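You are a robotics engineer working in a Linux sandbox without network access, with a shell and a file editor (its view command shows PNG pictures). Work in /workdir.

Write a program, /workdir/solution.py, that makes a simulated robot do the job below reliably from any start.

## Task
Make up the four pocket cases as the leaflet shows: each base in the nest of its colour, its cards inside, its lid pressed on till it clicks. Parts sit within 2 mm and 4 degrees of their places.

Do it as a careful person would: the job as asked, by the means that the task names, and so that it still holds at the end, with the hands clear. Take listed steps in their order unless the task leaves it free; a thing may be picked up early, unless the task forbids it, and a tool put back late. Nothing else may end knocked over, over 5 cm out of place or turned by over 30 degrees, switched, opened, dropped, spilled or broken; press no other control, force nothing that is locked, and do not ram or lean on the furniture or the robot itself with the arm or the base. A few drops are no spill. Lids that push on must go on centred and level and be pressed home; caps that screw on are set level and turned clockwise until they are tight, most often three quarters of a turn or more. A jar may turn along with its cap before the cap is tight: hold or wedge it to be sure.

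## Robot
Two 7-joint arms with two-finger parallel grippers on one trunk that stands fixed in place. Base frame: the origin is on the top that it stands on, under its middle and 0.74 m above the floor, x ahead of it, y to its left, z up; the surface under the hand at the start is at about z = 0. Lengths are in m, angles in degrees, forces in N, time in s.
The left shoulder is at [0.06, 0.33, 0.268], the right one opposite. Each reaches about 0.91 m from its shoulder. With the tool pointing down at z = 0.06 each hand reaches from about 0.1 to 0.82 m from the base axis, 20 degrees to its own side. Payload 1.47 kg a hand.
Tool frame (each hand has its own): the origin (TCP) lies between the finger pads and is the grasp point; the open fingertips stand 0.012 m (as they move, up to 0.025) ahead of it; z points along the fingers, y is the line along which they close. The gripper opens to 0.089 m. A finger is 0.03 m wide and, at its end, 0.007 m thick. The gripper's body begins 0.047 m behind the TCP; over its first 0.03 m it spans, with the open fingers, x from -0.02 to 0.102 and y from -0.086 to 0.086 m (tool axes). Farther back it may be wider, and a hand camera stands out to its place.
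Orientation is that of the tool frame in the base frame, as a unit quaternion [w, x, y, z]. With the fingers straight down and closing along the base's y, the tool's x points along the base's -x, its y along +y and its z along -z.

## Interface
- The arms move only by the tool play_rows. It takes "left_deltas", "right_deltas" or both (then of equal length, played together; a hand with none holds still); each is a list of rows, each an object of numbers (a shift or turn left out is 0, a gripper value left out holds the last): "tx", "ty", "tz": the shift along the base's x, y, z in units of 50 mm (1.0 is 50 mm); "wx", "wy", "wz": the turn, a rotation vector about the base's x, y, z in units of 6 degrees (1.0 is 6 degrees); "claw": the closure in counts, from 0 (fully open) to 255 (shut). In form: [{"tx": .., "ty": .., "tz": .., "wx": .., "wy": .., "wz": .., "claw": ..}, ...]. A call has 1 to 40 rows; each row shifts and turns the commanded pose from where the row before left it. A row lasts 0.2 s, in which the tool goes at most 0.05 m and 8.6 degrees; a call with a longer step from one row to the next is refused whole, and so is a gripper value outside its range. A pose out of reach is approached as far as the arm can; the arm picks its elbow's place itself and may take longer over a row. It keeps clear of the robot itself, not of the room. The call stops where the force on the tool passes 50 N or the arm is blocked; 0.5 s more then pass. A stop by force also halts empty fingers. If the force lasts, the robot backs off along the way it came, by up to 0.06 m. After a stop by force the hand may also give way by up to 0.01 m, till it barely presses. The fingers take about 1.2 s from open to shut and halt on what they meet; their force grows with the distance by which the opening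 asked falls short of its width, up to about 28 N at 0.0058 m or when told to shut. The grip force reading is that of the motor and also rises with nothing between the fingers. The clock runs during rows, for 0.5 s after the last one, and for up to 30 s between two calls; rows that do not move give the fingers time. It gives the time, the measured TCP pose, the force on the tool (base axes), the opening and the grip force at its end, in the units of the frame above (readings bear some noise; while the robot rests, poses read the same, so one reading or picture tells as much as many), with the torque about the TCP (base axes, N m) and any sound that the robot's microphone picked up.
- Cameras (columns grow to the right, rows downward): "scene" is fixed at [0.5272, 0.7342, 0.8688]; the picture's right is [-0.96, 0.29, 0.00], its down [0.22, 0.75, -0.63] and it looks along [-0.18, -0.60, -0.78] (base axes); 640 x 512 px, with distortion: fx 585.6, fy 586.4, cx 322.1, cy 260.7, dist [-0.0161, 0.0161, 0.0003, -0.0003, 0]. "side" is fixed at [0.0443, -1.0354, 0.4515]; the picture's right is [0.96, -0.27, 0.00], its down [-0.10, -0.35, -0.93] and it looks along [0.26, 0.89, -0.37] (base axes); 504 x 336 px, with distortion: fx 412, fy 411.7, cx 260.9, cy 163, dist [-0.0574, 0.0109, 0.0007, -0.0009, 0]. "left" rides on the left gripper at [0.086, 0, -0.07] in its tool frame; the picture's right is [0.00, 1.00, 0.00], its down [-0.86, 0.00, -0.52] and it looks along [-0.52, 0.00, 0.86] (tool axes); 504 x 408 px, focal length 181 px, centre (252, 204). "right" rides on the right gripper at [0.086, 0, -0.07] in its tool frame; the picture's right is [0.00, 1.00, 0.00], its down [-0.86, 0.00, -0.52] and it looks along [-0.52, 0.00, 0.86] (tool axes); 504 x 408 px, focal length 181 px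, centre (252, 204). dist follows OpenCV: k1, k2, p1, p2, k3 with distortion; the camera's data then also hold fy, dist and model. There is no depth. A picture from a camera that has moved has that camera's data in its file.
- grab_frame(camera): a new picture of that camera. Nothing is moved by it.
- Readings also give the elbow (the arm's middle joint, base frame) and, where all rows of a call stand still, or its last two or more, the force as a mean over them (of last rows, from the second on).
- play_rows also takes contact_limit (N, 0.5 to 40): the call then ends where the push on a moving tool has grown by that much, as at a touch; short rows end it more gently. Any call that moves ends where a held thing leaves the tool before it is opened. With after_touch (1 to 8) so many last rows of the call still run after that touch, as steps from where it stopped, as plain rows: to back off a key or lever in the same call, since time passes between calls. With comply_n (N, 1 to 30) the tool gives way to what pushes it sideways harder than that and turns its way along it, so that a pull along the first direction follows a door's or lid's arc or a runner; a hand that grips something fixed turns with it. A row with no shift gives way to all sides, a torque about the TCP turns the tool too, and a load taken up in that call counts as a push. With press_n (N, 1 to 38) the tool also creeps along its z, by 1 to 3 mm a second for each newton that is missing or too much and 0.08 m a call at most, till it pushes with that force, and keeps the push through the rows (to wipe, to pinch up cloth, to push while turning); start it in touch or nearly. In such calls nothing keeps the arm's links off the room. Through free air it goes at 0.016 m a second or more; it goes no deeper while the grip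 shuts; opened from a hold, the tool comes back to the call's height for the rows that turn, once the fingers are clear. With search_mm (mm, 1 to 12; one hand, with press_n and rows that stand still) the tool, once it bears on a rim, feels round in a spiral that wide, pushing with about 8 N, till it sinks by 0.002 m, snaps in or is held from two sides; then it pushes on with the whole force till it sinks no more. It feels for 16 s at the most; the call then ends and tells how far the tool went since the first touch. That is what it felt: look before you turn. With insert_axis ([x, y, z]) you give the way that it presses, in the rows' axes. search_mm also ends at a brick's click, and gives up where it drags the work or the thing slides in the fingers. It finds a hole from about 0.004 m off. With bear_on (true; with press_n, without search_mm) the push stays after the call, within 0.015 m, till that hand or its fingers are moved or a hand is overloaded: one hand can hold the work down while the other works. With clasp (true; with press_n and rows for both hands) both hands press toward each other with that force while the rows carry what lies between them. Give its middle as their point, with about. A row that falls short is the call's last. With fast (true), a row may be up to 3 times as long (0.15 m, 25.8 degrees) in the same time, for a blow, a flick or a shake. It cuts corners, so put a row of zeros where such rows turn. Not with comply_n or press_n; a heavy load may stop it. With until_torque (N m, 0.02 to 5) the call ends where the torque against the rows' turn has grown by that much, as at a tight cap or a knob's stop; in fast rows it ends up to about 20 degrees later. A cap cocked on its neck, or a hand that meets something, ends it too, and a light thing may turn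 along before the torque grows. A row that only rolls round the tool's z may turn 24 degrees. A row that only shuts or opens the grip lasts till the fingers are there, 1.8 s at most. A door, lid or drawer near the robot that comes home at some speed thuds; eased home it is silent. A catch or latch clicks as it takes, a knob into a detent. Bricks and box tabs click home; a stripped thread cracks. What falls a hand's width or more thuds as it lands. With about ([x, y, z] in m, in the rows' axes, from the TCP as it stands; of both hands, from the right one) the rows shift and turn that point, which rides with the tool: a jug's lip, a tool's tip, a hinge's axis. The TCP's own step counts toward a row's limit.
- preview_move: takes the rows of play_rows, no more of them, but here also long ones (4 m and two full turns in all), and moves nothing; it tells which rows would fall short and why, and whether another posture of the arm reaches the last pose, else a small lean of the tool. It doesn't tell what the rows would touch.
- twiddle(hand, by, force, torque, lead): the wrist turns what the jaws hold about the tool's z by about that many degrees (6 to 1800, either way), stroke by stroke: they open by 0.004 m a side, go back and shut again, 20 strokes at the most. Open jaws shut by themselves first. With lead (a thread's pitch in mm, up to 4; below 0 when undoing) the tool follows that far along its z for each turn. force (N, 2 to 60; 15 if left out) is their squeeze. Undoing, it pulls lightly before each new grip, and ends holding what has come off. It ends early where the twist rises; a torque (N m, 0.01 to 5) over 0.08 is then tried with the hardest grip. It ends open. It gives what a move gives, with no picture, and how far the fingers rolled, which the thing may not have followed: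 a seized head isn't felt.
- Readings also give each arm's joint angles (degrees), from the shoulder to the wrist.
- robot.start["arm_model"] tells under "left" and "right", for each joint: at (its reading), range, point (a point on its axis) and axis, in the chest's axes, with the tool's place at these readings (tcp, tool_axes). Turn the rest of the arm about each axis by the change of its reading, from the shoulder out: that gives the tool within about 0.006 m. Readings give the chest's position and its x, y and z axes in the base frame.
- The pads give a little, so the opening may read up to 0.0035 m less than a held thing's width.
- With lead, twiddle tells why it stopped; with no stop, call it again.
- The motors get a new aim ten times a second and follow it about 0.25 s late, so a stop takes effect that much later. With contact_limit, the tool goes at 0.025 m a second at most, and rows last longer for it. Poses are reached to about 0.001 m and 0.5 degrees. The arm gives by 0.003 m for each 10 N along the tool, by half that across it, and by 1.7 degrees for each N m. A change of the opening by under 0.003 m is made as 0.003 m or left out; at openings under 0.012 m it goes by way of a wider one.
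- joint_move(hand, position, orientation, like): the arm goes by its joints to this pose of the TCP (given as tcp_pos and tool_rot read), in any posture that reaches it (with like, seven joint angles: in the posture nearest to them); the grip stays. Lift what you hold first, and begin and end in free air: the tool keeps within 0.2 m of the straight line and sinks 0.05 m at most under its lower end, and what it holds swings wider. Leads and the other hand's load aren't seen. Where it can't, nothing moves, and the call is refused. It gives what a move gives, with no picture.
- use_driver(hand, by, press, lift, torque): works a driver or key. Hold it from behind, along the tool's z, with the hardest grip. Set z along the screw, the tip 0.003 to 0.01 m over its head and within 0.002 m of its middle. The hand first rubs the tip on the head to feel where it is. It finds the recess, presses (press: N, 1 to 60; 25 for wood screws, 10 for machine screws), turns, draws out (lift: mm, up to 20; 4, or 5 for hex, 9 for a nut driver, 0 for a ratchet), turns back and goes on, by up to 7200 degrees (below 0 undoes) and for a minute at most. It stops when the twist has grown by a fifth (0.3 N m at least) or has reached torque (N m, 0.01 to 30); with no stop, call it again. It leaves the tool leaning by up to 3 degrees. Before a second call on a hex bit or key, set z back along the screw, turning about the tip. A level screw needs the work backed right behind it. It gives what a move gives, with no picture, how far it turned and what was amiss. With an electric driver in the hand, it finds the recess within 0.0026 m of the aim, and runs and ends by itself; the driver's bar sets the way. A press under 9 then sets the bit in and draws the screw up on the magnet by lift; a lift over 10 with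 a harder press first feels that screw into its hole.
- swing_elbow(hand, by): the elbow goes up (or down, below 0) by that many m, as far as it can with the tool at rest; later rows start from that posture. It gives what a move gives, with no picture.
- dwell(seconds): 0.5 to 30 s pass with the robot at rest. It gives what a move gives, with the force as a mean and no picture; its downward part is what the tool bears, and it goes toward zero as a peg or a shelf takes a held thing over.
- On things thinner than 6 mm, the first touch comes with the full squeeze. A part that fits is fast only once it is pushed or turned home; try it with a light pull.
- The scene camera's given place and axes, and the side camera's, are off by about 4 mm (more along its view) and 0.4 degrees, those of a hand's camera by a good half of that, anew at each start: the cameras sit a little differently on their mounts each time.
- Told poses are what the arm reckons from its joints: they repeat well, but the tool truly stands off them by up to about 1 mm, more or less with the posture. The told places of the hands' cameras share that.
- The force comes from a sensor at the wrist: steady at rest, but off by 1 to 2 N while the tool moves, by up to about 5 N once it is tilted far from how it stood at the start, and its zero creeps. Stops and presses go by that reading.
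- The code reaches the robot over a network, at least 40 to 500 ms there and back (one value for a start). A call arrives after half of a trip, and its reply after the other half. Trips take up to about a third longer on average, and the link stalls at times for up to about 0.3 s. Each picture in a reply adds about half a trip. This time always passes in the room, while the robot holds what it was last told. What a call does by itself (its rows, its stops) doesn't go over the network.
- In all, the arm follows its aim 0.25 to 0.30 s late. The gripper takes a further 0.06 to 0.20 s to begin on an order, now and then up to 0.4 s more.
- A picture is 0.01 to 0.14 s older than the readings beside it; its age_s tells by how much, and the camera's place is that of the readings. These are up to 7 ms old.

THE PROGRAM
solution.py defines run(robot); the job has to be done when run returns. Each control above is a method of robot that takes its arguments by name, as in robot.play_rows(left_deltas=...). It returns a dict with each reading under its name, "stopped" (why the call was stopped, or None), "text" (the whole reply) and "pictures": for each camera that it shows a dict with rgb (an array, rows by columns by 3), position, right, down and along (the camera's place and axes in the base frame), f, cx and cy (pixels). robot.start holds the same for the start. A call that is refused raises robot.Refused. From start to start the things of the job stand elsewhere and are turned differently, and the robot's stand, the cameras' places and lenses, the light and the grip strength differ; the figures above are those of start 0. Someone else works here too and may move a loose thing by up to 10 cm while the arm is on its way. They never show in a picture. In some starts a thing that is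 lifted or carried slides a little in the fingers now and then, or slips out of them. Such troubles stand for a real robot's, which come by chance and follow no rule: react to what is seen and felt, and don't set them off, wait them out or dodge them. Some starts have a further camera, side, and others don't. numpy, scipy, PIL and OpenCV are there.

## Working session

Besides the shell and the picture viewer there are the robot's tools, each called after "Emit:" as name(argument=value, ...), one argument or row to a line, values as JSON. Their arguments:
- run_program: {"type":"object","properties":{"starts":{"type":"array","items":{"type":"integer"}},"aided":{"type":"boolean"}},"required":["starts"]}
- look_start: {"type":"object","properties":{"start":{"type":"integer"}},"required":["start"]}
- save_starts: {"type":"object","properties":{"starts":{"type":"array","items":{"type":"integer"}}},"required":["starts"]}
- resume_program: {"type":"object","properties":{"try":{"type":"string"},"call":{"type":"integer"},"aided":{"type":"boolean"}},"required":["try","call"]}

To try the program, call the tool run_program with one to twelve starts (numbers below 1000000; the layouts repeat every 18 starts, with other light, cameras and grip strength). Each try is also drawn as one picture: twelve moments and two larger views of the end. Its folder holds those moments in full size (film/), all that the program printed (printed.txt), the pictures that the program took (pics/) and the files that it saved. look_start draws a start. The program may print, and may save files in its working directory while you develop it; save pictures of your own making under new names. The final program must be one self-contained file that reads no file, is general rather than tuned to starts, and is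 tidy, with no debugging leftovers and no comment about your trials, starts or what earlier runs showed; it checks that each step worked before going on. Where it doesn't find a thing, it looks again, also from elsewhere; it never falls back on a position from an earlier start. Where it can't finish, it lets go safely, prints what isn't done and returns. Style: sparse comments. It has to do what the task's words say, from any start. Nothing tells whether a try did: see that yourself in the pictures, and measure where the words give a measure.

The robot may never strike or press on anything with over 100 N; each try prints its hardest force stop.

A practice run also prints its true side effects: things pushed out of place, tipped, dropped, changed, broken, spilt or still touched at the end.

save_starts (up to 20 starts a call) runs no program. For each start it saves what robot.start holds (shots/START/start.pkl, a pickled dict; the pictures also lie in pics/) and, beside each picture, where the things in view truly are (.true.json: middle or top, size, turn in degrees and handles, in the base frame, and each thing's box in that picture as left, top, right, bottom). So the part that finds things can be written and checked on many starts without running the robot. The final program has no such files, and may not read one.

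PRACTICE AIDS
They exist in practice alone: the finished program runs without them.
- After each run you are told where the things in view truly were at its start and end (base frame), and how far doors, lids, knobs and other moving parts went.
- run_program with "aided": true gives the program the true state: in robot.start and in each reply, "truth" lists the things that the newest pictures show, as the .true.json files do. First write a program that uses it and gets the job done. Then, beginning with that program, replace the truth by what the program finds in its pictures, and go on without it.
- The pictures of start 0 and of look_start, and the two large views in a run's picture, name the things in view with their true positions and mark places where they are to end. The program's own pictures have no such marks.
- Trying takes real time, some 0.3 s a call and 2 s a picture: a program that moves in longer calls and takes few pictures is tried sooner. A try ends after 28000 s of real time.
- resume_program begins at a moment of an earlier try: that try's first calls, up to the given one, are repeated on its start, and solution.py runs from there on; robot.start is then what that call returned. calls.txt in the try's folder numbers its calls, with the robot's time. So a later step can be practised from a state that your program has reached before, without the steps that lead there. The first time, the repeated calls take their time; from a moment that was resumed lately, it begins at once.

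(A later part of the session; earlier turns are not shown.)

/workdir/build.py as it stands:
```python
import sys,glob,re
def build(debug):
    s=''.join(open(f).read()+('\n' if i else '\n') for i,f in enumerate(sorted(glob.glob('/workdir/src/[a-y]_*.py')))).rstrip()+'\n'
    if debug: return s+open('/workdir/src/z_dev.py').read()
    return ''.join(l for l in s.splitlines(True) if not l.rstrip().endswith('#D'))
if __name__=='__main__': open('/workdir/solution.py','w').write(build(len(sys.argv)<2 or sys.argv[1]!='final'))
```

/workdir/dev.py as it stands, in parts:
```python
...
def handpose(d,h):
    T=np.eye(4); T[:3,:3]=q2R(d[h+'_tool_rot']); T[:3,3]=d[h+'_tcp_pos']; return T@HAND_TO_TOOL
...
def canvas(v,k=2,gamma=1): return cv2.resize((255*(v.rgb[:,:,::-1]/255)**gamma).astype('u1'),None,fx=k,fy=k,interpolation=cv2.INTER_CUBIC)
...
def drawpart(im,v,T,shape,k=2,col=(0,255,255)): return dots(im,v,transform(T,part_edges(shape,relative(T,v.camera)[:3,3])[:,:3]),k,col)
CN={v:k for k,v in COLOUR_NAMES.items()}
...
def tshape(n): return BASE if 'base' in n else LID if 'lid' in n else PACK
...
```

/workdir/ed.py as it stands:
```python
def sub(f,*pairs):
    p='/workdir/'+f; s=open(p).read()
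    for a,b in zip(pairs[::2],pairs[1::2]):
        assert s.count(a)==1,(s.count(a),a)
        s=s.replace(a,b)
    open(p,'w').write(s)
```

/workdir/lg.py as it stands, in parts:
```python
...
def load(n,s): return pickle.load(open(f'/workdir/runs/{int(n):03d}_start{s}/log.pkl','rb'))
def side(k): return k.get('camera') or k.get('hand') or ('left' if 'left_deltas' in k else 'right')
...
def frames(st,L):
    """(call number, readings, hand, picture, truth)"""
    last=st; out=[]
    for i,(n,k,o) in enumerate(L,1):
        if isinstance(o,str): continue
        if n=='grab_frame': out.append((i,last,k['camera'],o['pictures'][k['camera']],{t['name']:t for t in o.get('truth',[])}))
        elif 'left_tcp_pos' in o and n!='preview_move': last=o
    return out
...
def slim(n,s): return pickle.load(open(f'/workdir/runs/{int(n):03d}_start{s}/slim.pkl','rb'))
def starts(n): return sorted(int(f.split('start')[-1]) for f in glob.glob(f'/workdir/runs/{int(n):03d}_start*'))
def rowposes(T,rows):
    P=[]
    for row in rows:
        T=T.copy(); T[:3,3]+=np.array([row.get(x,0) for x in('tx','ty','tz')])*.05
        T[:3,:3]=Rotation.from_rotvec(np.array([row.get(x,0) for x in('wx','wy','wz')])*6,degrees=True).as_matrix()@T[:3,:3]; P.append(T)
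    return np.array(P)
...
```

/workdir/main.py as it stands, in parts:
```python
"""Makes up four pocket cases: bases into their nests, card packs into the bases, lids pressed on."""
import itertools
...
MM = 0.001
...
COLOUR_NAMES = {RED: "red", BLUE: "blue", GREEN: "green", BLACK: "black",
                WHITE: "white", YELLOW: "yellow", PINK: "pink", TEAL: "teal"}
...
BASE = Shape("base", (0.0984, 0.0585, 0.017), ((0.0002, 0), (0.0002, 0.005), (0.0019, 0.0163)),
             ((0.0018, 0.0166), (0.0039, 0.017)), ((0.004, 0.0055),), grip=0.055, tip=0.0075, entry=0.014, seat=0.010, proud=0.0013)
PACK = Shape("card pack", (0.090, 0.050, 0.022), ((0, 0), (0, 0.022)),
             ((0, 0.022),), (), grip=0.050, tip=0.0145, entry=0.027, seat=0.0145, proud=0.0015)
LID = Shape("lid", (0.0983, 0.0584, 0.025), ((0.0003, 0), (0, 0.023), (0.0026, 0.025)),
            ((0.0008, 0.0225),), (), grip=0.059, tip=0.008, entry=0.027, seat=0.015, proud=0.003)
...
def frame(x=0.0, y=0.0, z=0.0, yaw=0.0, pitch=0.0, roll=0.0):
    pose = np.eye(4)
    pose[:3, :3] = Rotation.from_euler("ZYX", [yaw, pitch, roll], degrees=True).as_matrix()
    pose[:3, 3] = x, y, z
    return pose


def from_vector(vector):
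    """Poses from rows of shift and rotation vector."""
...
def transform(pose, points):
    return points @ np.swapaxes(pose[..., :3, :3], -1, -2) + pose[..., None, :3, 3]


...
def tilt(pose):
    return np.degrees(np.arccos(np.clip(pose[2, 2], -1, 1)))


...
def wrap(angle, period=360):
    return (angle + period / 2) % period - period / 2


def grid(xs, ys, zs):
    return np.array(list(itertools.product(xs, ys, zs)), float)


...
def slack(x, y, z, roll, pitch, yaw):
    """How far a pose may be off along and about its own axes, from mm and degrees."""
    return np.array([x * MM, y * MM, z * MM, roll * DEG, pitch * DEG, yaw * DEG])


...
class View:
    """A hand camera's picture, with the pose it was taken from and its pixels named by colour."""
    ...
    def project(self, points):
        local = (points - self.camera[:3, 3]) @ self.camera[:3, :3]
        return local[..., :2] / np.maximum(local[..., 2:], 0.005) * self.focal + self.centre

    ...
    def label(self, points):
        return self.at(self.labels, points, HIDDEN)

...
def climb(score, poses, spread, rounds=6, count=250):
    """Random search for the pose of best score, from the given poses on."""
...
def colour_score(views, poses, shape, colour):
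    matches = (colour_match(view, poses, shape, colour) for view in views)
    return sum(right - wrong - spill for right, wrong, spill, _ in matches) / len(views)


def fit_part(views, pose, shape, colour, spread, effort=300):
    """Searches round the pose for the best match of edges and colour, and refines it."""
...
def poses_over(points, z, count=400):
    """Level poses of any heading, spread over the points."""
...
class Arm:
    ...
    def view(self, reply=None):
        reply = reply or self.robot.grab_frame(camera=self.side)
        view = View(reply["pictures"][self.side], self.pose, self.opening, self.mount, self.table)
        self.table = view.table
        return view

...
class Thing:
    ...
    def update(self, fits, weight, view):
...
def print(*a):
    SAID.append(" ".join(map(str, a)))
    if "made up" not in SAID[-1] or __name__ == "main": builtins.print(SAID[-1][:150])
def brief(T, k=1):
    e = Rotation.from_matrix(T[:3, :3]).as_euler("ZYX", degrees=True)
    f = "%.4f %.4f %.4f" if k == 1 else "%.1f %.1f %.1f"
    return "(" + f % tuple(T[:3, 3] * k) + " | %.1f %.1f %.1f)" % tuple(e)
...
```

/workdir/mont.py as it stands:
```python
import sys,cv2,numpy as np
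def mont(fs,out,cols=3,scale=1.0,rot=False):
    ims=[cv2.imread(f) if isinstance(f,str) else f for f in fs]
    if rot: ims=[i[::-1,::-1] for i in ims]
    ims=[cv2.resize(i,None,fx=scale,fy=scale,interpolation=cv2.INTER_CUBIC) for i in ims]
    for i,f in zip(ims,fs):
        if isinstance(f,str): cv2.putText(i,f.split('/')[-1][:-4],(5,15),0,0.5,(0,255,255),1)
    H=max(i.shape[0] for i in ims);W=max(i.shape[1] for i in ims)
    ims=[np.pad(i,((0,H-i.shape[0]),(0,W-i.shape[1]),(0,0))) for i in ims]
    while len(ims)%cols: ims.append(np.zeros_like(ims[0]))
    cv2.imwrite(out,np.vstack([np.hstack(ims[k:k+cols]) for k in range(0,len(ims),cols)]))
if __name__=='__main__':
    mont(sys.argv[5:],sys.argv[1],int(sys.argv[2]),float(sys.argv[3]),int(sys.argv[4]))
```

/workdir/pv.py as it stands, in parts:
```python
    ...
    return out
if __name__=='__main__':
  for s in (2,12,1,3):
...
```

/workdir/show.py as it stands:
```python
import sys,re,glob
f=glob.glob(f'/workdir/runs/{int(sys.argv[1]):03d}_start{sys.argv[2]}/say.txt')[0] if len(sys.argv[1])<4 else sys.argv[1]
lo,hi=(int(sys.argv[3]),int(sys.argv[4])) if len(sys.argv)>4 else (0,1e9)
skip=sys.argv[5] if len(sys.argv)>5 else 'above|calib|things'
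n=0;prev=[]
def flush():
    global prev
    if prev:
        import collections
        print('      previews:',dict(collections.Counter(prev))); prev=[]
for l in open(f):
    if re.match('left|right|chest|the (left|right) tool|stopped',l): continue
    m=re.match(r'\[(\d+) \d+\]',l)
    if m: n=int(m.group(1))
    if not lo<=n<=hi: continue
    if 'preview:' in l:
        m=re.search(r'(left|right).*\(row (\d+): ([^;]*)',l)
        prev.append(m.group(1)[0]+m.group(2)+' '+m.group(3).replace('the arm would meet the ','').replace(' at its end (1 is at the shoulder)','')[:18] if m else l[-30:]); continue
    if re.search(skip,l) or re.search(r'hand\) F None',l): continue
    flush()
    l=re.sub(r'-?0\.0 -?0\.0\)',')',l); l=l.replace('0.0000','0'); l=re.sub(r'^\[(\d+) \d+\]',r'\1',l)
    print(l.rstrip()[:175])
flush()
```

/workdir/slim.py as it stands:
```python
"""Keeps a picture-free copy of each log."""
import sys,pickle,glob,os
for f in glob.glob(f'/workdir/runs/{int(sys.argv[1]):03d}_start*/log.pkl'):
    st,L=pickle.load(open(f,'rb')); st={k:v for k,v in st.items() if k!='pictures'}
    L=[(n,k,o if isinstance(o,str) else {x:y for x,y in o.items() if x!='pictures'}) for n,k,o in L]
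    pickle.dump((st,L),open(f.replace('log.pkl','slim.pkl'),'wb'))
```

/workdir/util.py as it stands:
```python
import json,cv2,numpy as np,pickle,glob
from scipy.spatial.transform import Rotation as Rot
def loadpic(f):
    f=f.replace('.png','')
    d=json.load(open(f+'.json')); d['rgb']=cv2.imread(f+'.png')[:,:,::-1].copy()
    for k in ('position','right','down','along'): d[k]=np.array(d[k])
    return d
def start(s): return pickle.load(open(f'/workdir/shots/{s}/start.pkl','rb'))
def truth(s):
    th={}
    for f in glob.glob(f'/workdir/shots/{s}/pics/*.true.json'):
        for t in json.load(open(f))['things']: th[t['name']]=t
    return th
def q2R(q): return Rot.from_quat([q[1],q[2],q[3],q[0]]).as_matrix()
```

```bash
cd /workdir && cat > tr.py <<'E'
from lg import *
n,s,name=sys.argv[1],int(sys.argv[2]),sys.argv[3]
st,L=load(n,s); prev=None
for i,(nm,k,o) in enumerate(L,1):
    if nm=='grab_frame':
        for t in o.get('truth',[]):
            if t['name'].replace('pocket case ','').replace('card ','')==name:
                cur=(t['centre'],t['yaw'],t['tilt'])
                if prev is None or np.linalg.norm(np.subtract(cur[0],prev[0]))>.0025 or abs(cur[2]-prev[2])>1: print(i,*cur,end=' | '); prev=cur
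print()
E
python3 tr.py 15 9 "blue base"; python3 tr.py 15 9 "yellow pack"; python3 tr.py 15 4 "green base"; python3 tr.py 15 6 "blue lid";  python3 tr.py 15 12 "yellow pack"; python3 tr.py 15 12 "red lid"
```

```text
6 [0.198, 0.108, 0.009] -58.0 0 | 56 [0.344, -0.043, 0.023] -81.0 0 | 69 [0.343, -0.043, 0.082] -81.0 0 | 75 [0.299, 0.15, 0.009] -90.0 0 | 87 [0.335, 0.105, 0.011] -87.0 5 | 100 [0.334, 0.105, 0.071] -87.0 2 | 106 [0.299, 0.15, 0.009] -90.0 0 | 115 [0.416, -0.102, 0.035] -90.0 0 | 120 [0.417, -0.102, 0.018] -90.0 0 | 351 [0.417, -0.093, 0.021] -89.0 5 | 456 [0.417, -0.082, 0.021] -91.0 7 | 570 [0.416, -0.079, 0.022] -90.0 7 | 
6 [0.315, -0.364, 0.011] 71.0 0 | 425 [0.413, -0.198, 0.019] -145.0 9 | 438 [0.413, -0.198, 0.079] -145.0 9 | 444 [0.42, -0.239, 0.011] -150.0 0 | 456 [0.416, -0.131, 0.032] -91.0 17 | 469 [0.416, -0.131, 0.091] -91.0 17 | 475 [0.42, -0.239, 0.011] -90.0 0 | 484 [0.418, -0.101, 0.05] -90.0 0 | 504 [0.42, -0.24, 0.056] -90.0 0 | 508 [0.421, -0.24, 0.011] -90.0 0 | 517 [0.418, -0.102, 0.05] -90.0 0 | 537 [0.421, -0.24, 0.056] -90.0 0 | 541 [0.421, -0.24, 0.011] -90.0 0 | 550 [0.417, -0.101, 0.05] -90.0 0 | 570 [0.421, -0.24, 0.056] -90.0 0 | 574 [0.421, -0.24, 0.011] -90.0 0 | 583 [0.418, -0.102, 0.05] -90.0 0 | 603 [0.42, -0.24, 0.056] -90.0 0 | 607 [0.42, -0.24, 0.011] -90.0 0 | 616 [0.417, -0.102, 0.05] -90.0 0 | 636 [0.42, -0.241, 0.056] -90.0 0 | 640 [0.421, -0.24, 0.011] -90.0 0 | 649 [0.418, -0.102, 0.05] -90.0 0 | 669 [0.421, -0.241, 0.056] -90.0 0 | 673 [0.421, -0.24, 0.011] -90.0 0 | 682 [0.418, -0.101, 0.05] -90.0 0 | 702 [0.421, -0.241, 0.056] -90.0 0 | 706 [0.421, -0.241, 0.011] -90.0 0 | 
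6 [0.43, 0.057, 0.009] 156.0 0 | 168 [0.431, 0.06, 0.009] 156.0 0 | 270 [0.329, -0.066, 0.032] 104.0 12 | 283 [0.328, -0.067, 0.091] 104.0 12 | 289 [0.24, 0.031, 0.009] 90.0 0 | 301 [0.277, -0.056, 0.023] 91.0 0 | 314 [0.278, -0.056, 0.082] 91.0 0 | 320 [0.211, 0.03, 0.009] 90.0 0 | 329 [0.225, 0.006, 0.009] 90.0 0 | 338 [0.293, -0.098, 0.035] 90.0 0 | 343 [0.293, -0.098, 0.018] 90.0 0 | 934 [0.293, -0.107, 0.021] 89.0 5 | 
6 [0.456, 0.473, 0.013] -88.0 0 | 777 [0.523, 0.491, 0.013] -79.0 0 | 782 [0.541, 0.497, 0.013] -79.0 0 | 796 [0.347, 0.24, 0.022] -102.0 20 | 809 [0.346, 0.241, 0.081] -103.0 20 | 815 [0.328, 0.298, 0.013] -121.0 0 | 827 [0.424, 0.041, 0.04] 90.0 148 | 843 [0.43, 0.181, 0.209] 110.0 179 | 848 [0.413, 0.518, 0.21] 160.0 179 | 852 [0.287, 0.223, 0.21] 155.0 179 | 860 [0.141, 0.713, 0.12] -102.0 179 | 866 [0.144, 0.72, 0.211] -150.0 179 | 870 [0.123, 0.725, 0.121] -147.0 179 | 889 [0.63, 0.35, 0.211] 45.0 179 | 893 [0.158, 0.046, 0.211] -30.0 179 | 899 [0.131, 0.765, 0.12] 123.0 179 | 907 [0.467, 0.141, 0.21] -25.0 179 | 910 [0.118, 0.035, 0.21] -120.0 179 | 915 [0.442, 0.754, 0.211] 5.0 179 | 918 [0.006, 0.634, 0.21] 100.0 179 | 922 [0.153, 0.769, 0.12] 78.0 179 | 943 [0.585, 0.107, 0.211] 20.0 179 | 947 [0.125, 0.088, 0.21] 105.0 179 | 950 [0.16, 0.068, 0.211] 15.0 179 | 953 [0.416, -0.062, 0.21] 85.0 179 | 959 [0.182, -0.05, 0.211] 60.0 179 | 964 [0.459, 0.351, 0.211] 135.0 180 | 970 [0.123, 0.725, 0.121] -147.0 179 | 986 [0.301, 0.649, 0.211] -175.0 179 | 991 [0.63, 0.351, 0.21] 45.0 179 | 994 [0.288, 0.224, 0.21] 155.0 179 | 1000 [0.141, 0.713, 0.121] -102.0 179 | 1013 [-0.03, 0.72, 0.211] -125.0 179 | 1017 [0.158, 0.046, 0.21] -30.0 179 | 1020 [0.119, 0.035, 0.211] -120.0 179 | 1027 [0.171, 0.757, 0.12] 33.0 179 | 1039 [0.5, 0.31, 0.21] -45.0 179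 | 1044 [0.431, 0.773, 0.21] 50.0 179 | 1048 [0.34, 0.2, 0.211] -25.0 179 | 1052 [0.269, 0.114, 0.211] -5.0 179 | 1056 [0.16, 0.068, 0.211] 15.0 179 | 1062 [0.119, 0.746, 0.121] 168.0 179 | 
6 [0.304, -0.035, 0.011] -26.0 0 | 106 [0.295, -0.07, 0.011] -19.0 0 | 827 [0.407, 0.022, 0.02] -102.0 16 | 840 [0.407, 0.023, 0.078] -102.0 16 | 846 [0.421, -0.03, 0.023] -91.0 14 | 1059 [0.425, -0.036, 0.021] -75.0 12 | 
6 [0.104, -0.193, 0.013] -172.0 0 | 990 [0.121, -0.121, 0.057] 180.0 0 | 994 [0.12, -0.122, 0.013] 180.0 0 | 1007 [0.296, -0.023, 0.021] -148.0 17 | 1020 [0.296, -0.023, 0.081] -148.0 17 | 1026 [0.175, -0.034, 0.013] -150.0 0 | 1040 [0.371, 0.145, 0.043] -101.0 8 | 1053 [0.372, 0.145, 0.104] -101.0 9 | 1059 [0.45, -0.031, 0.041] -119.0 12 | 
```

```bash
cd /workdir && python3 tr.py 15 9 "red base"; python3 show.py 15 9 325 352 'calib' | head -20; python3 tr.py 15 4 "green lid";python3 show.py 15 4 905 936 'calib' | head; python3 show.py 15 6 812 830 calib; python3 - <<'E'
from lg import *
st,L=load(15,6)
for i in range(820,832):
    nm,k,o=L[i-1]; h=side(k)
    if nm=='play_rows': print(i,h,len(k[h+'_deltas']),k.get('contact_limit'),[r.get('claw') for r in k[h+'_deltas'] if 'claw' in r],brief(handpose(o,h)),o[h+'_opening'],o[h+'_ft_force'],str(o.get('stopped'))[:80])
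    elif nm=='grab_frame': print(i,[ (t['centre'],t['tilt']) for t in o['truth'] if t['name'].startswith('blue') and 'lid' in t['name']])
E
```

```text
6 [0.193, -0.207, 0.009] 69.0 0 | 216 [0.358, -0.057, 0.03] 103.0 15 | 229 [0.358, -0.055, 0.089] 103.0 15 | 235 [0.271, -0.24, 0.009] 90.0 0 | 248 [0.31, -0.193, 0.013] 91.0 5 | 285 [0.316, -0.197, 0.012] 78.0 3 | 306 [0.321, -0.206, 0.011] 65.0 3 | 315 [0.418, 0.002, 0.038] 90.0 2 | 322 [0.417, 0.002, 0.018] 90.0 0 | 
329   in hand 0.0548 (0.0 0.3 -0.4 | 0.1 -0.1 -0.1) sup 0.59 sc 0.59
346     right stopped in row 1 (right hand): the force on the tool passed its limit at 50 N (the readings are from after the stop); the commanded pose is now the measured one 
348 CRUDE missed short 0.000
6 [0.143, 0.145, 0.013] 32.0 0 | 918 [0.256, -0.032, 0.021] 103.0 15 | 934 [0.245, -0.006, 0.019] 106.0 14 | 946 [0.245, -0.014, 0.019] 129.0 14 | 994 [0.246, -0.017, 0.019] 129.0 14 | 
905 lookout left [-75.     0.28   0.24 180.  ] 6
teal card pack: it wasn't found
905 == lid green
906 plan left (0.1433 0.1439 0 | 121.9 ) grip (-11.0 0.0 29.0 | 0.0 ) 0.074 turn 180 ev 18.5 w 2.4 [-65.48   0.21 187.36]
913   in hand 0.0591 (0.0 0.1 -0.7 | -0.1 -0.1 -0.2) sup 0.65 sc 0.66
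930     left stopped in row 3 (left hand): the held thing left the tool; the commanded pose is now the measured one None [ 0.2557 -0.0315  0.1091] [0.0, 0.0, -0.3]
green lid: the left arm didn't get there
931 == lid green
934 lookout left [-75.     0.42   0.24  90.  ] 7
935 plan left (0.2479 -0.0070 0 | 19.3 ) grip (0.0 0.0 29.0 | 20.0 ) 0.089 turn None ev 0.1 w 1.2 [-60.85   0.39 100.18]
815 CRUDE short -0.000 w 0.0644 0.0644 -> z 0.013 tilt 0
815 DROP blue pocket case lid 3 [0.347, 0.24, 0.022] 20 [0.059, 0.099, 0.025] short -0.000 w 0.0644 0.0644 -> z 0.013 tilt 0
blue lid: x
815 == lid blue
816 plan left (0.3278 0.2976 0.0001 | -30.4 ) grip (0.0 0.0 29.0 | 180.0 ) 0.074 turn 0 ev 5.6 w 4.5 [ -6.9    0.27 156.45]
822   in hand 0.0592 (-0.7 -0.0 0.2 | 0.0 -0.3 -0.3) sup 0.74 sc 0.72
blue lid: the left arm didn't get there
820 left 6 4 [] (0.3281 0.2971 0.0291 | 149.5 -0.3 -0.3) 0.0757 [0.0, -0.2, 0.4] None
821 left 1 None [255] (0.3281 0.2971 0.0292 | 149.5 -0.3 -0.3) 0.0592 [0.1, -0.2, 0.9] None
822 [([0.328, 0.298, 0.013], 0)]
823 left 12 None [63] (0.4185 -0.0025 0.0900 | 179.9 -0.5 -0.3) 0.0665 [0.0, 0.0, 0.4] None
824 left 2 None [0] (0.4183 -0.0018 0.1201 | 179.9 -0.5 -0.3) 0.0884 [-0.1, -0.1, 0.3] None
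826 left 3 None [] (0.4509 0.0399 0.1198 | -179.7 0.1 -0.3) 0.0884 [0.0, -0.2, 0.6] None
827 [([0.424, 0.041, 0.04], 148)]
829 left 5 None [] (0.3976 -0.0397 0.1197 | 150.0 0.0 0.0) 0.0884 [-0.2, -0.4, 0.4] None
830 [([0.424, 0.041, 0.04], 148)]
```

```bash
cd /workdir && cat > st.py <<'E'
from dev import *
def samples(run=15):
    out=[]
    for f in sorted(glob.glob(f'/workdir/runs/{run:03d}_start*/samples.pkl')):
        for s in pickle.load(open(f,'rb')):
            V=[]
            for d in s['views']:
                v=View.__new__(View); v.__dict__.update(d); v.rgb=v.rgb.astype('f4')
                smooth=cv2.GaussianBlur(v.rgb,(0,0),.8)
                a,b=(cv2.Sobel(np.sqrt(smooth+4),cv2.CV_32F,dx,1-dx) for dx in (1,0))
                v.gradients=np.dstack([np.sum(p*q,axis=2)*~v.blocked for p,q in((a,a),(a,b),(b,b))]); V.append(v)
            s['views']=V; s['shape']=tshape(s['name']); s['colour']=CN[s['name'].split()[0]]; s['src']=f.split('/')[-2]; out.append(s)
    return out
def crop(v,c,im=None,r=70,k=2):
    u=v.project(np.array([c]))[0]; im=canvas(v,k) if im is None else im
    return cv2.getRectSubPix(im,(2*r*k//1,2*r*k//1),(float(u[0]*k),float(u[1]*k)))
if __name__=='__main__':
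    S=samples(); print(len(S))
    pick=[i for i,s in enumerate(S) if s['truth']['tilt']>5 and s['colour'] in (BLACK,WHITE,RED)][::2][:8]
    rows=[np.hstack([crop(v,S[i]['truth']['centre'],canvas(v,2,.7),55) for v in S[i]['views']]) for i in pick]
    cv2.imwrite('a.png',np.hstack([np.vstack(rows[:4]),np.vstack(rows[4:8])])); print(pick,[S[i]['name'] for i in pick])
    d=np.array([np.subtract(s['truth']['centre'][:2],s['place']) for s in S]); print(np.percentile(np.linalg.norm(d,axis=1),[50,90,100]))
E
python3 st.py
```

```text
88
[6, 8, 22, 26, 28, 34, 41, 45] ['white card pack', 'red pocket case lid', 'white card pack', 'red pocket case lid', 'red pocket case base', 'red pocket case base', 'black pocket case base', 'white card pack']
[0.01866023 0.0417672  0.1296549 ]
```

View /workdir/a.png

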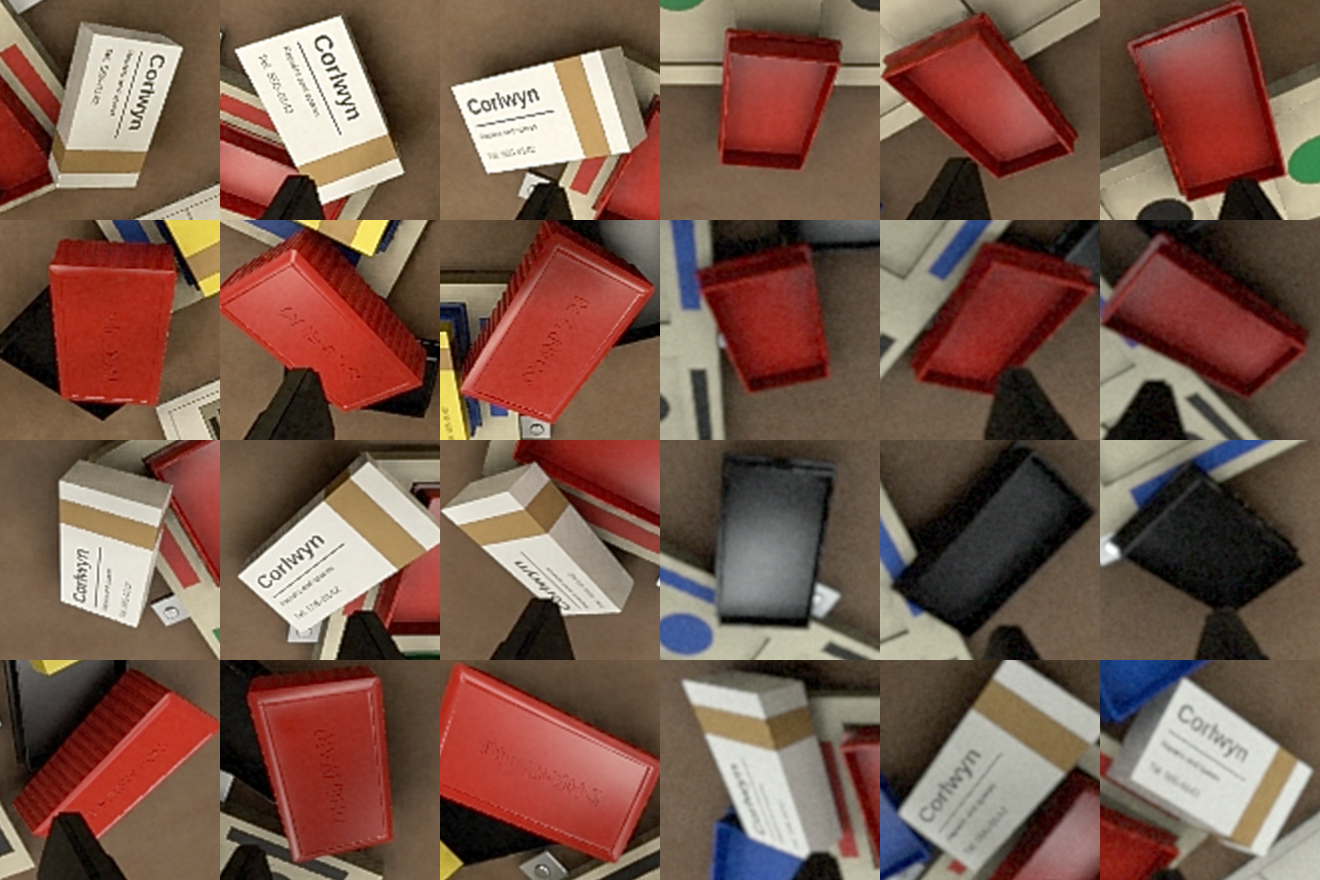

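```bash
cd /workdir && cat > st2.py <<'E'
from st import *
def fit_stray(views, place, shape, colour):
    random = np.random.default_rng(0)
    def score(poses):
        return colour_score(views, poses, shape, colour)
    spots = grid(*(np.arange(-0.14, 0.141, 0.01) + x for x in place), [0.03])
    seen = np.mean([view.label(spots) == colour for view in views], axis=0) > 0.5
    if not seen.any(): return None
    guesses = from_vector(random.uniform(0, 1, (1500, 6)) * slack(0, 0, 35, 0, 0, 0)) @ poses_over(spots[seen], 0, 1500)
    fits = []
    order = guesses[np.argsort(-score(guesses))]
    for _ in range(3):
        near = np.linalg.norm(order[:, :2, 3] - order[0, :2, 3], axis=1) < 0.03
        near &= np.abs(order[:, :3, 0] @ order[0, :3, 0]) > 0.8
        pose = climb(score, order[near], slack(7, 7, 6, 10, 8, 10), 8)
        fit = fit_part(views, pose, shape, colour, slack(3, 3, 4, 6, 5, 4), 200)
        fits.append(fit)
        order = order[~near]
        if not len(order): break
    return max(fits, key=lambda fit: fit.score)
if __name__=='__main__':
    S=samples(); R=[]
    for i,s in enumerate(S):
        if i%2!=int(sys.argv[1]): continue
        t=s['truth']; t0=time.time(); f=fit_stray(s['views'],s['place'],s['shape'],s['colour'])
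        if f is None: print(i,s['name'],'none'); continue
        c=transform(f.pose,np.array([[0,0,s['shape'].size[2]/2]]))[0]; e=(c-t['centre'])*1000
        ax=f.pose[:3,0]; ey=wrap(np.degrees(np.arctan2(ax[1],ax[0]))-t['yaw']-90,180)
        R.append((*e,ey,tilt(f.pose)-t['tilt'],f.support,f.score,time.time()-t0))
        if np.linalg.norm(e)>3.5 or abs(ey)>5 or abs(tilt(f.pose)-t['tilt'])>5 or f.support<.5: print(i,s['name'],t['tilt'],np.round(R[-1],2))
    print(np.percentile(np.abs(R),[5,50,90],axis=0).round(2))
E
(OMP_NUM_THREADS=1 python3 st2.py 0 >/tmp/a0 & OMP_NUM_THREADS=1 python3 st2.py 1 > /tmp/a1; wait); cat /tmp/a0 /tmp/a1
```

```text
64 black pocket case lid 0 [ 0.    1.11 -1.37 -0.13  6.71  0.57  0.89  0.72]
76 black pocket case base 18 [  0.96   1.23  -5.5    0.17 -13.96   0.5    0.72   0.77]
[[0.07 0.03 0.1  0.06 0.13 0.57 0.77 0.71]
 [0.49 0.37 0.84 0.36 0.51 0.71 0.89 0.77]
 [0.98 1.09 1.67 1.39 1.6  0.89 0.98 0.83]]
69 blue pocket case lid 148 [   0.38    0.3     1.52    0.09 -116.44    0.7     0.87    0.69]
73 green pocket case base 16 [  1.26  -5.84  -1.43   5.44 -12.42   0.35   0.71   0.77]
75 red pocket case base 5 [ 0.33  1.97 -1.46 -0.19  0.86  0.47  0.9   0.84]
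[[0.01 0.07 0.05 0.03 0.07 0.55 0.72 0.7 ]
 [0.39 0.5  0.79 0.48 0.48 0.69 0.89 0.77]
 [0.7  1.24 1.53 0.74 1.54 0.85 1.   0.84]]
```

```bash
cd /workdir && cat > t1.py <<'E'
from st2 import *
S=samples(); rows=[]
for i in (64,76,69,73):
    s=S[i]; f=fit_stray(s['views'],s['place'],s['shape'],s['colour']); c=s['truth']['centre']
    rows.append(np.hstack([crop(v,c,drawpart(canvas(v,2,.7),v,f.pose,s['shape']),55) for v in s['views']]+[crop(v,c,cv2.resize(PAL[v.labels],None,fx=2,fy=2,interpolation=0),55) for v in s['views']]))
    for k in range(3):
        g=fit_part(s['views'],f.pose,s['shape'],s['colour'],slack(3,3,4,6,5,4),200); print(i,round(g.score,2),round(g.support,2),round(tilt(g.pose),1),end=' | '); f=g
    print()
cv2.imwrite('a.png',np.vstack(rows))
E
python3 t1.py
```

```text
64 0.89 0.57 7.4 | 64 0.88 0.62 7.3 | 64 0.9 0.56 8.4 | 
76 0.72 0.51 3.9 | 76 0.69 0.5 6.1 | 76 0.69 0.5 4.0 | 
69 0.86 0.7 31.7 | 69 0.86 0.64 31.5 | 69 0.86 0.69 31.7 | 
73 0.72 0.36 2.9 | 73 0.72 0.36 2.4 | 73 0.71 0.36 2.1 | 
```

View /workdir/a.png

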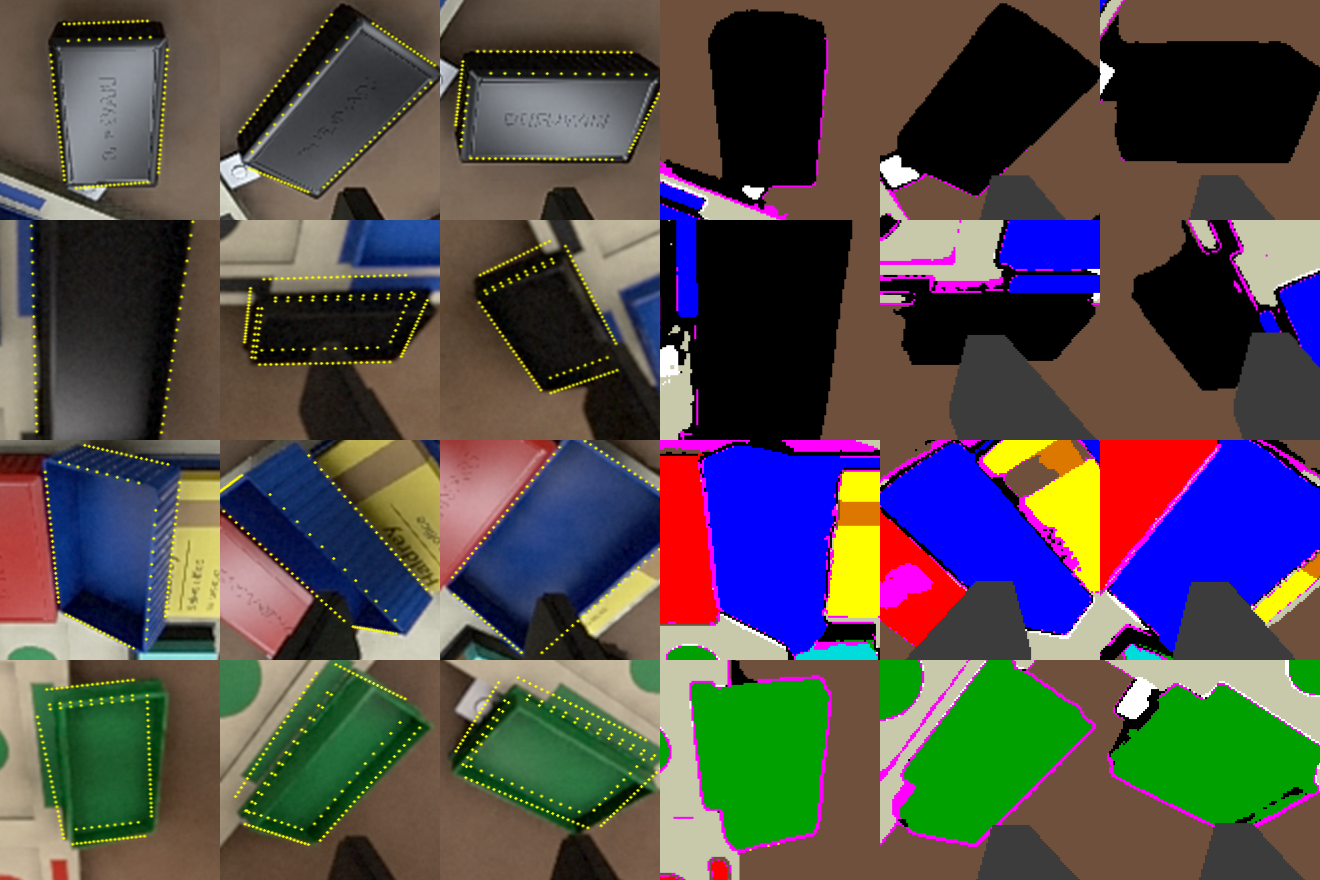

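```bash
cd /workdir && python3 - <<'E'
from ed import sub
sub('st2.py','''    return max(fits, key=lambda fit: fit.score)
''','''    best = max(fits, key=lambda fit: fit.score)
    for y, roll, pitch in ((5, 12, 0), (-5, 12, 0), (5, -12, 0), (-5, -12, 0), (0, 0, 8), (0, 0, -8), (0, 0, 0)):
        fit = fit_part(views, best.pose @ frame(0, y * MM, 0, 0, pitch, roll), shape, colour, slack(3, 3, 4, 6, 5, 4), 200)
        best = max(best, fit, key=lambda fit: fit.score)
    return best
''')
E
(OMP_NUM_THREADS=1 python3 st2.py 0 >/tmp/a0 & OMP_NUM_THREADS=1 python3 st2.py 1 > /tmp/a1; wait); cat /tmp/a0 /tmp/a1
```

```text
64 black pocket case lid 0 [ 0.04  0.9  -1.2   0.09  7.59  0.59  0.89  1.58]
76 black pocket case base 18 [  2.51   1.06  -5.65   0.29 -11.9    0.49   0.73   1.35]
[[0.07 0.04 0.11 0.09 0.13 0.59 0.77 1.23]
 [0.48 0.37 0.77 0.35 0.54 0.71 0.89 1.77]
 [1.03 1.04 1.8  1.35 1.26 0.89 0.99 1.97]]
69 blue pocket case lid 148 [   0.37    0.25    1.59    0.18 -116.32    0.7     0.87    1.3 ]
75 red pocket case base 5 [ 0.61  1.81 -2.2  -1.19  0.32  0.49  0.91  1.33]
[[0.01 0.06 0.04 0.05 0.06 0.54 0.73 1.28]
 [0.37 0.46 0.67 0.39 0.44 0.69 0.9  1.79]
 [0.68 1.12 1.8  1.01 1.84 0.85 1.   2.11]]
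```

```bash
cd /workdir && python3 slim.py 14 >/dev/null 2>&1; python3 - <<'E'
from lg import *
import collections
c=collections.Counter(); ops=[]
for n in (13,14):
  for s in starts(n):
    st,L=slim(n,s); last=st
    for i,(nm,k,o) in enumerate(L,1):
        if nm=='play_rows' and not isinstance(o,str):
            h=side(k)
            if k.get('contact_limit')==4:
                G=rowposes(handpose(last,h),k[h+'_deltas'])[-1]
                c[bool(o.get('stopped')),int(round((handpose(o,h)[2,3]-G[2,3])*1000))]+=1
            if 'left the tool' in str(o.get('stopped')): ops.append(o[h+'_opening'])
        if not isinstance(o,str) and 'left_tcp_pos' in o and nm!='preview_move': last=o
print(sorted(c.items())); print(ops)
E
cat > t2.py <<'E'
from st2 import *
S=samples(); out=[]
for i,s in enumerate(S):
    if i%2!=int(sys.argv[1]): continue
    allt={t['name']:t for t in s['all']}
    for shape,colour in [(BASE,BLACK),(LID,BLACK),(PACK,WHITE),(LID,RED),(BASE,GREEN),(LID,BLUE),(PACK,TEAL),(PACK,PINK)][i%4//2::2]:
        if colour==s['colour']: continue
        f=fit_stray(s['views'],s['place'],shape,colour)
        if f is None: continue
        near=[n for n,t in allt.items() if n.startswith(COLOUR_NAMES[colour]) and np.linalg.norm(f.pose[:2,3]-t['centre'][:2])<.03]
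        cs=colour_score(s['views'],f.pose[None],shape,colour)[0]
        if not near or ('base' in near[0] and shape is LID and allt[near[0]]['centre'][2]>.015): out.append((round(f.score,2),round(f.support,2),round(cs,2),i,shape.name,COLOUR_NAMES[colour],near[:1],s['cases'].get(colour)))
    if len(out)>40: break
for o in sorted(out)[::-1][:12]: print(o)
E
(OMP_NUM_THREADS=1 timeout 500 python3 t2.py 0 >/tmp/a0 & OMP_NUM_THREADS=1 timeout 500 python3 t2.py 1 > /tmp/a1; wait); cat /tmp/a0 /tmp/a1
```

```text
[((False, -1), 32), ((False, 0), 200), ((False, 1), 25), ((False, 4), 1), ((True, 14), 1)]
[0.0124, 0.0164, 0.0104, 0.0192, 0.0177, 0.0104, 0.0132, 0.0108, 0.0252, 0.0201]
(0.84, 0.5, 0.77, 18, 'lid', 'blue', ['blue pocket case base'], ['base'])
(0.82, 0.5, 0.67, 22, 'lid', 'red', ['red pocket case base'], ['base'])
(0.79, 0.41, 0.7, 18, 'lid', 'red', ['red pocket case base'], ['base'])
(0.76, 0.55, 0.55, 6, 'lid', 'red', ['red pocket case base'], ['base'])
(0.75, 0.61, 0.68, 26, 'lid', 'blue', ['blue pocket case base'], ['base'])
(0.71, 0.58, 0.69, 22, 'lid', 'blue', ['blue pocket case base'], ['base'])
(0.69, 0.5, 0.43, 42, 'lid', 'black', ['black pocket case base'], ['base'])
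(0.65, 0.51, 0.7, 10, 'lid', 'red', ['red pocket case base'], ['base', 'card pack', 'lid'])
(0.61, 0.56, 0.55, 30, 'lid', 'red', ['red pocket case base'], ['base'])
(0.57, 0.57, 0.45, 2, 'lid', 'red', ['red pocket case base'], ['base'])
(0.56, 0.48, 0.34, 8, 'card pack', 'white', [], None)
(0.54, 0.47, 0.22, 0, 'base', 'black', [], [])
(0.89, 0.63, 0.65, 23, 'lid', 'red', ['red pocket case base'], ['base'])
(0.89, 0.6, 0.68, 3, 'lid', 'red', ['red pocket case base'], ['base'])
(0.86, 0.6, 0.72, 19, 'lid', 'red', ['red pocket case base'], ['base'])
(0.78, 0.58, 0.49, 27, 'lid', 'blue', ['blue pocket case base'], ['base'])
(0.78, 0.48, 0.67, 43, 'lid', 'red', ['red pocket case base'], ['base'])
(0.76, 0.64, 0.7, 23, 'lid', 'blue', ['blue pocket case base'], ['base'])
(0.76, 0.6, 0.7, 39, 'lid', 'red', ['red pocket case base'], ['base'])
(0.75, 0.38, 0.63, 43, 'lid', 'black', ['black pocket case base'], ['base'])
(0.73, 0.51, 0.63, 47, 'lid', 'black', ['black pocket case base'], ['base'])
(0.69, 0.56, 0.5, 7, 'lid', 'red', ['red pocket case base'], ['base'])
(0.59, 0.4, 0.01, 5, 'base', 'green', [], [])
(0.54, 0.56, 0.51, 31, 'lid', 'red', ['red pocket case base'], ['base'])
```

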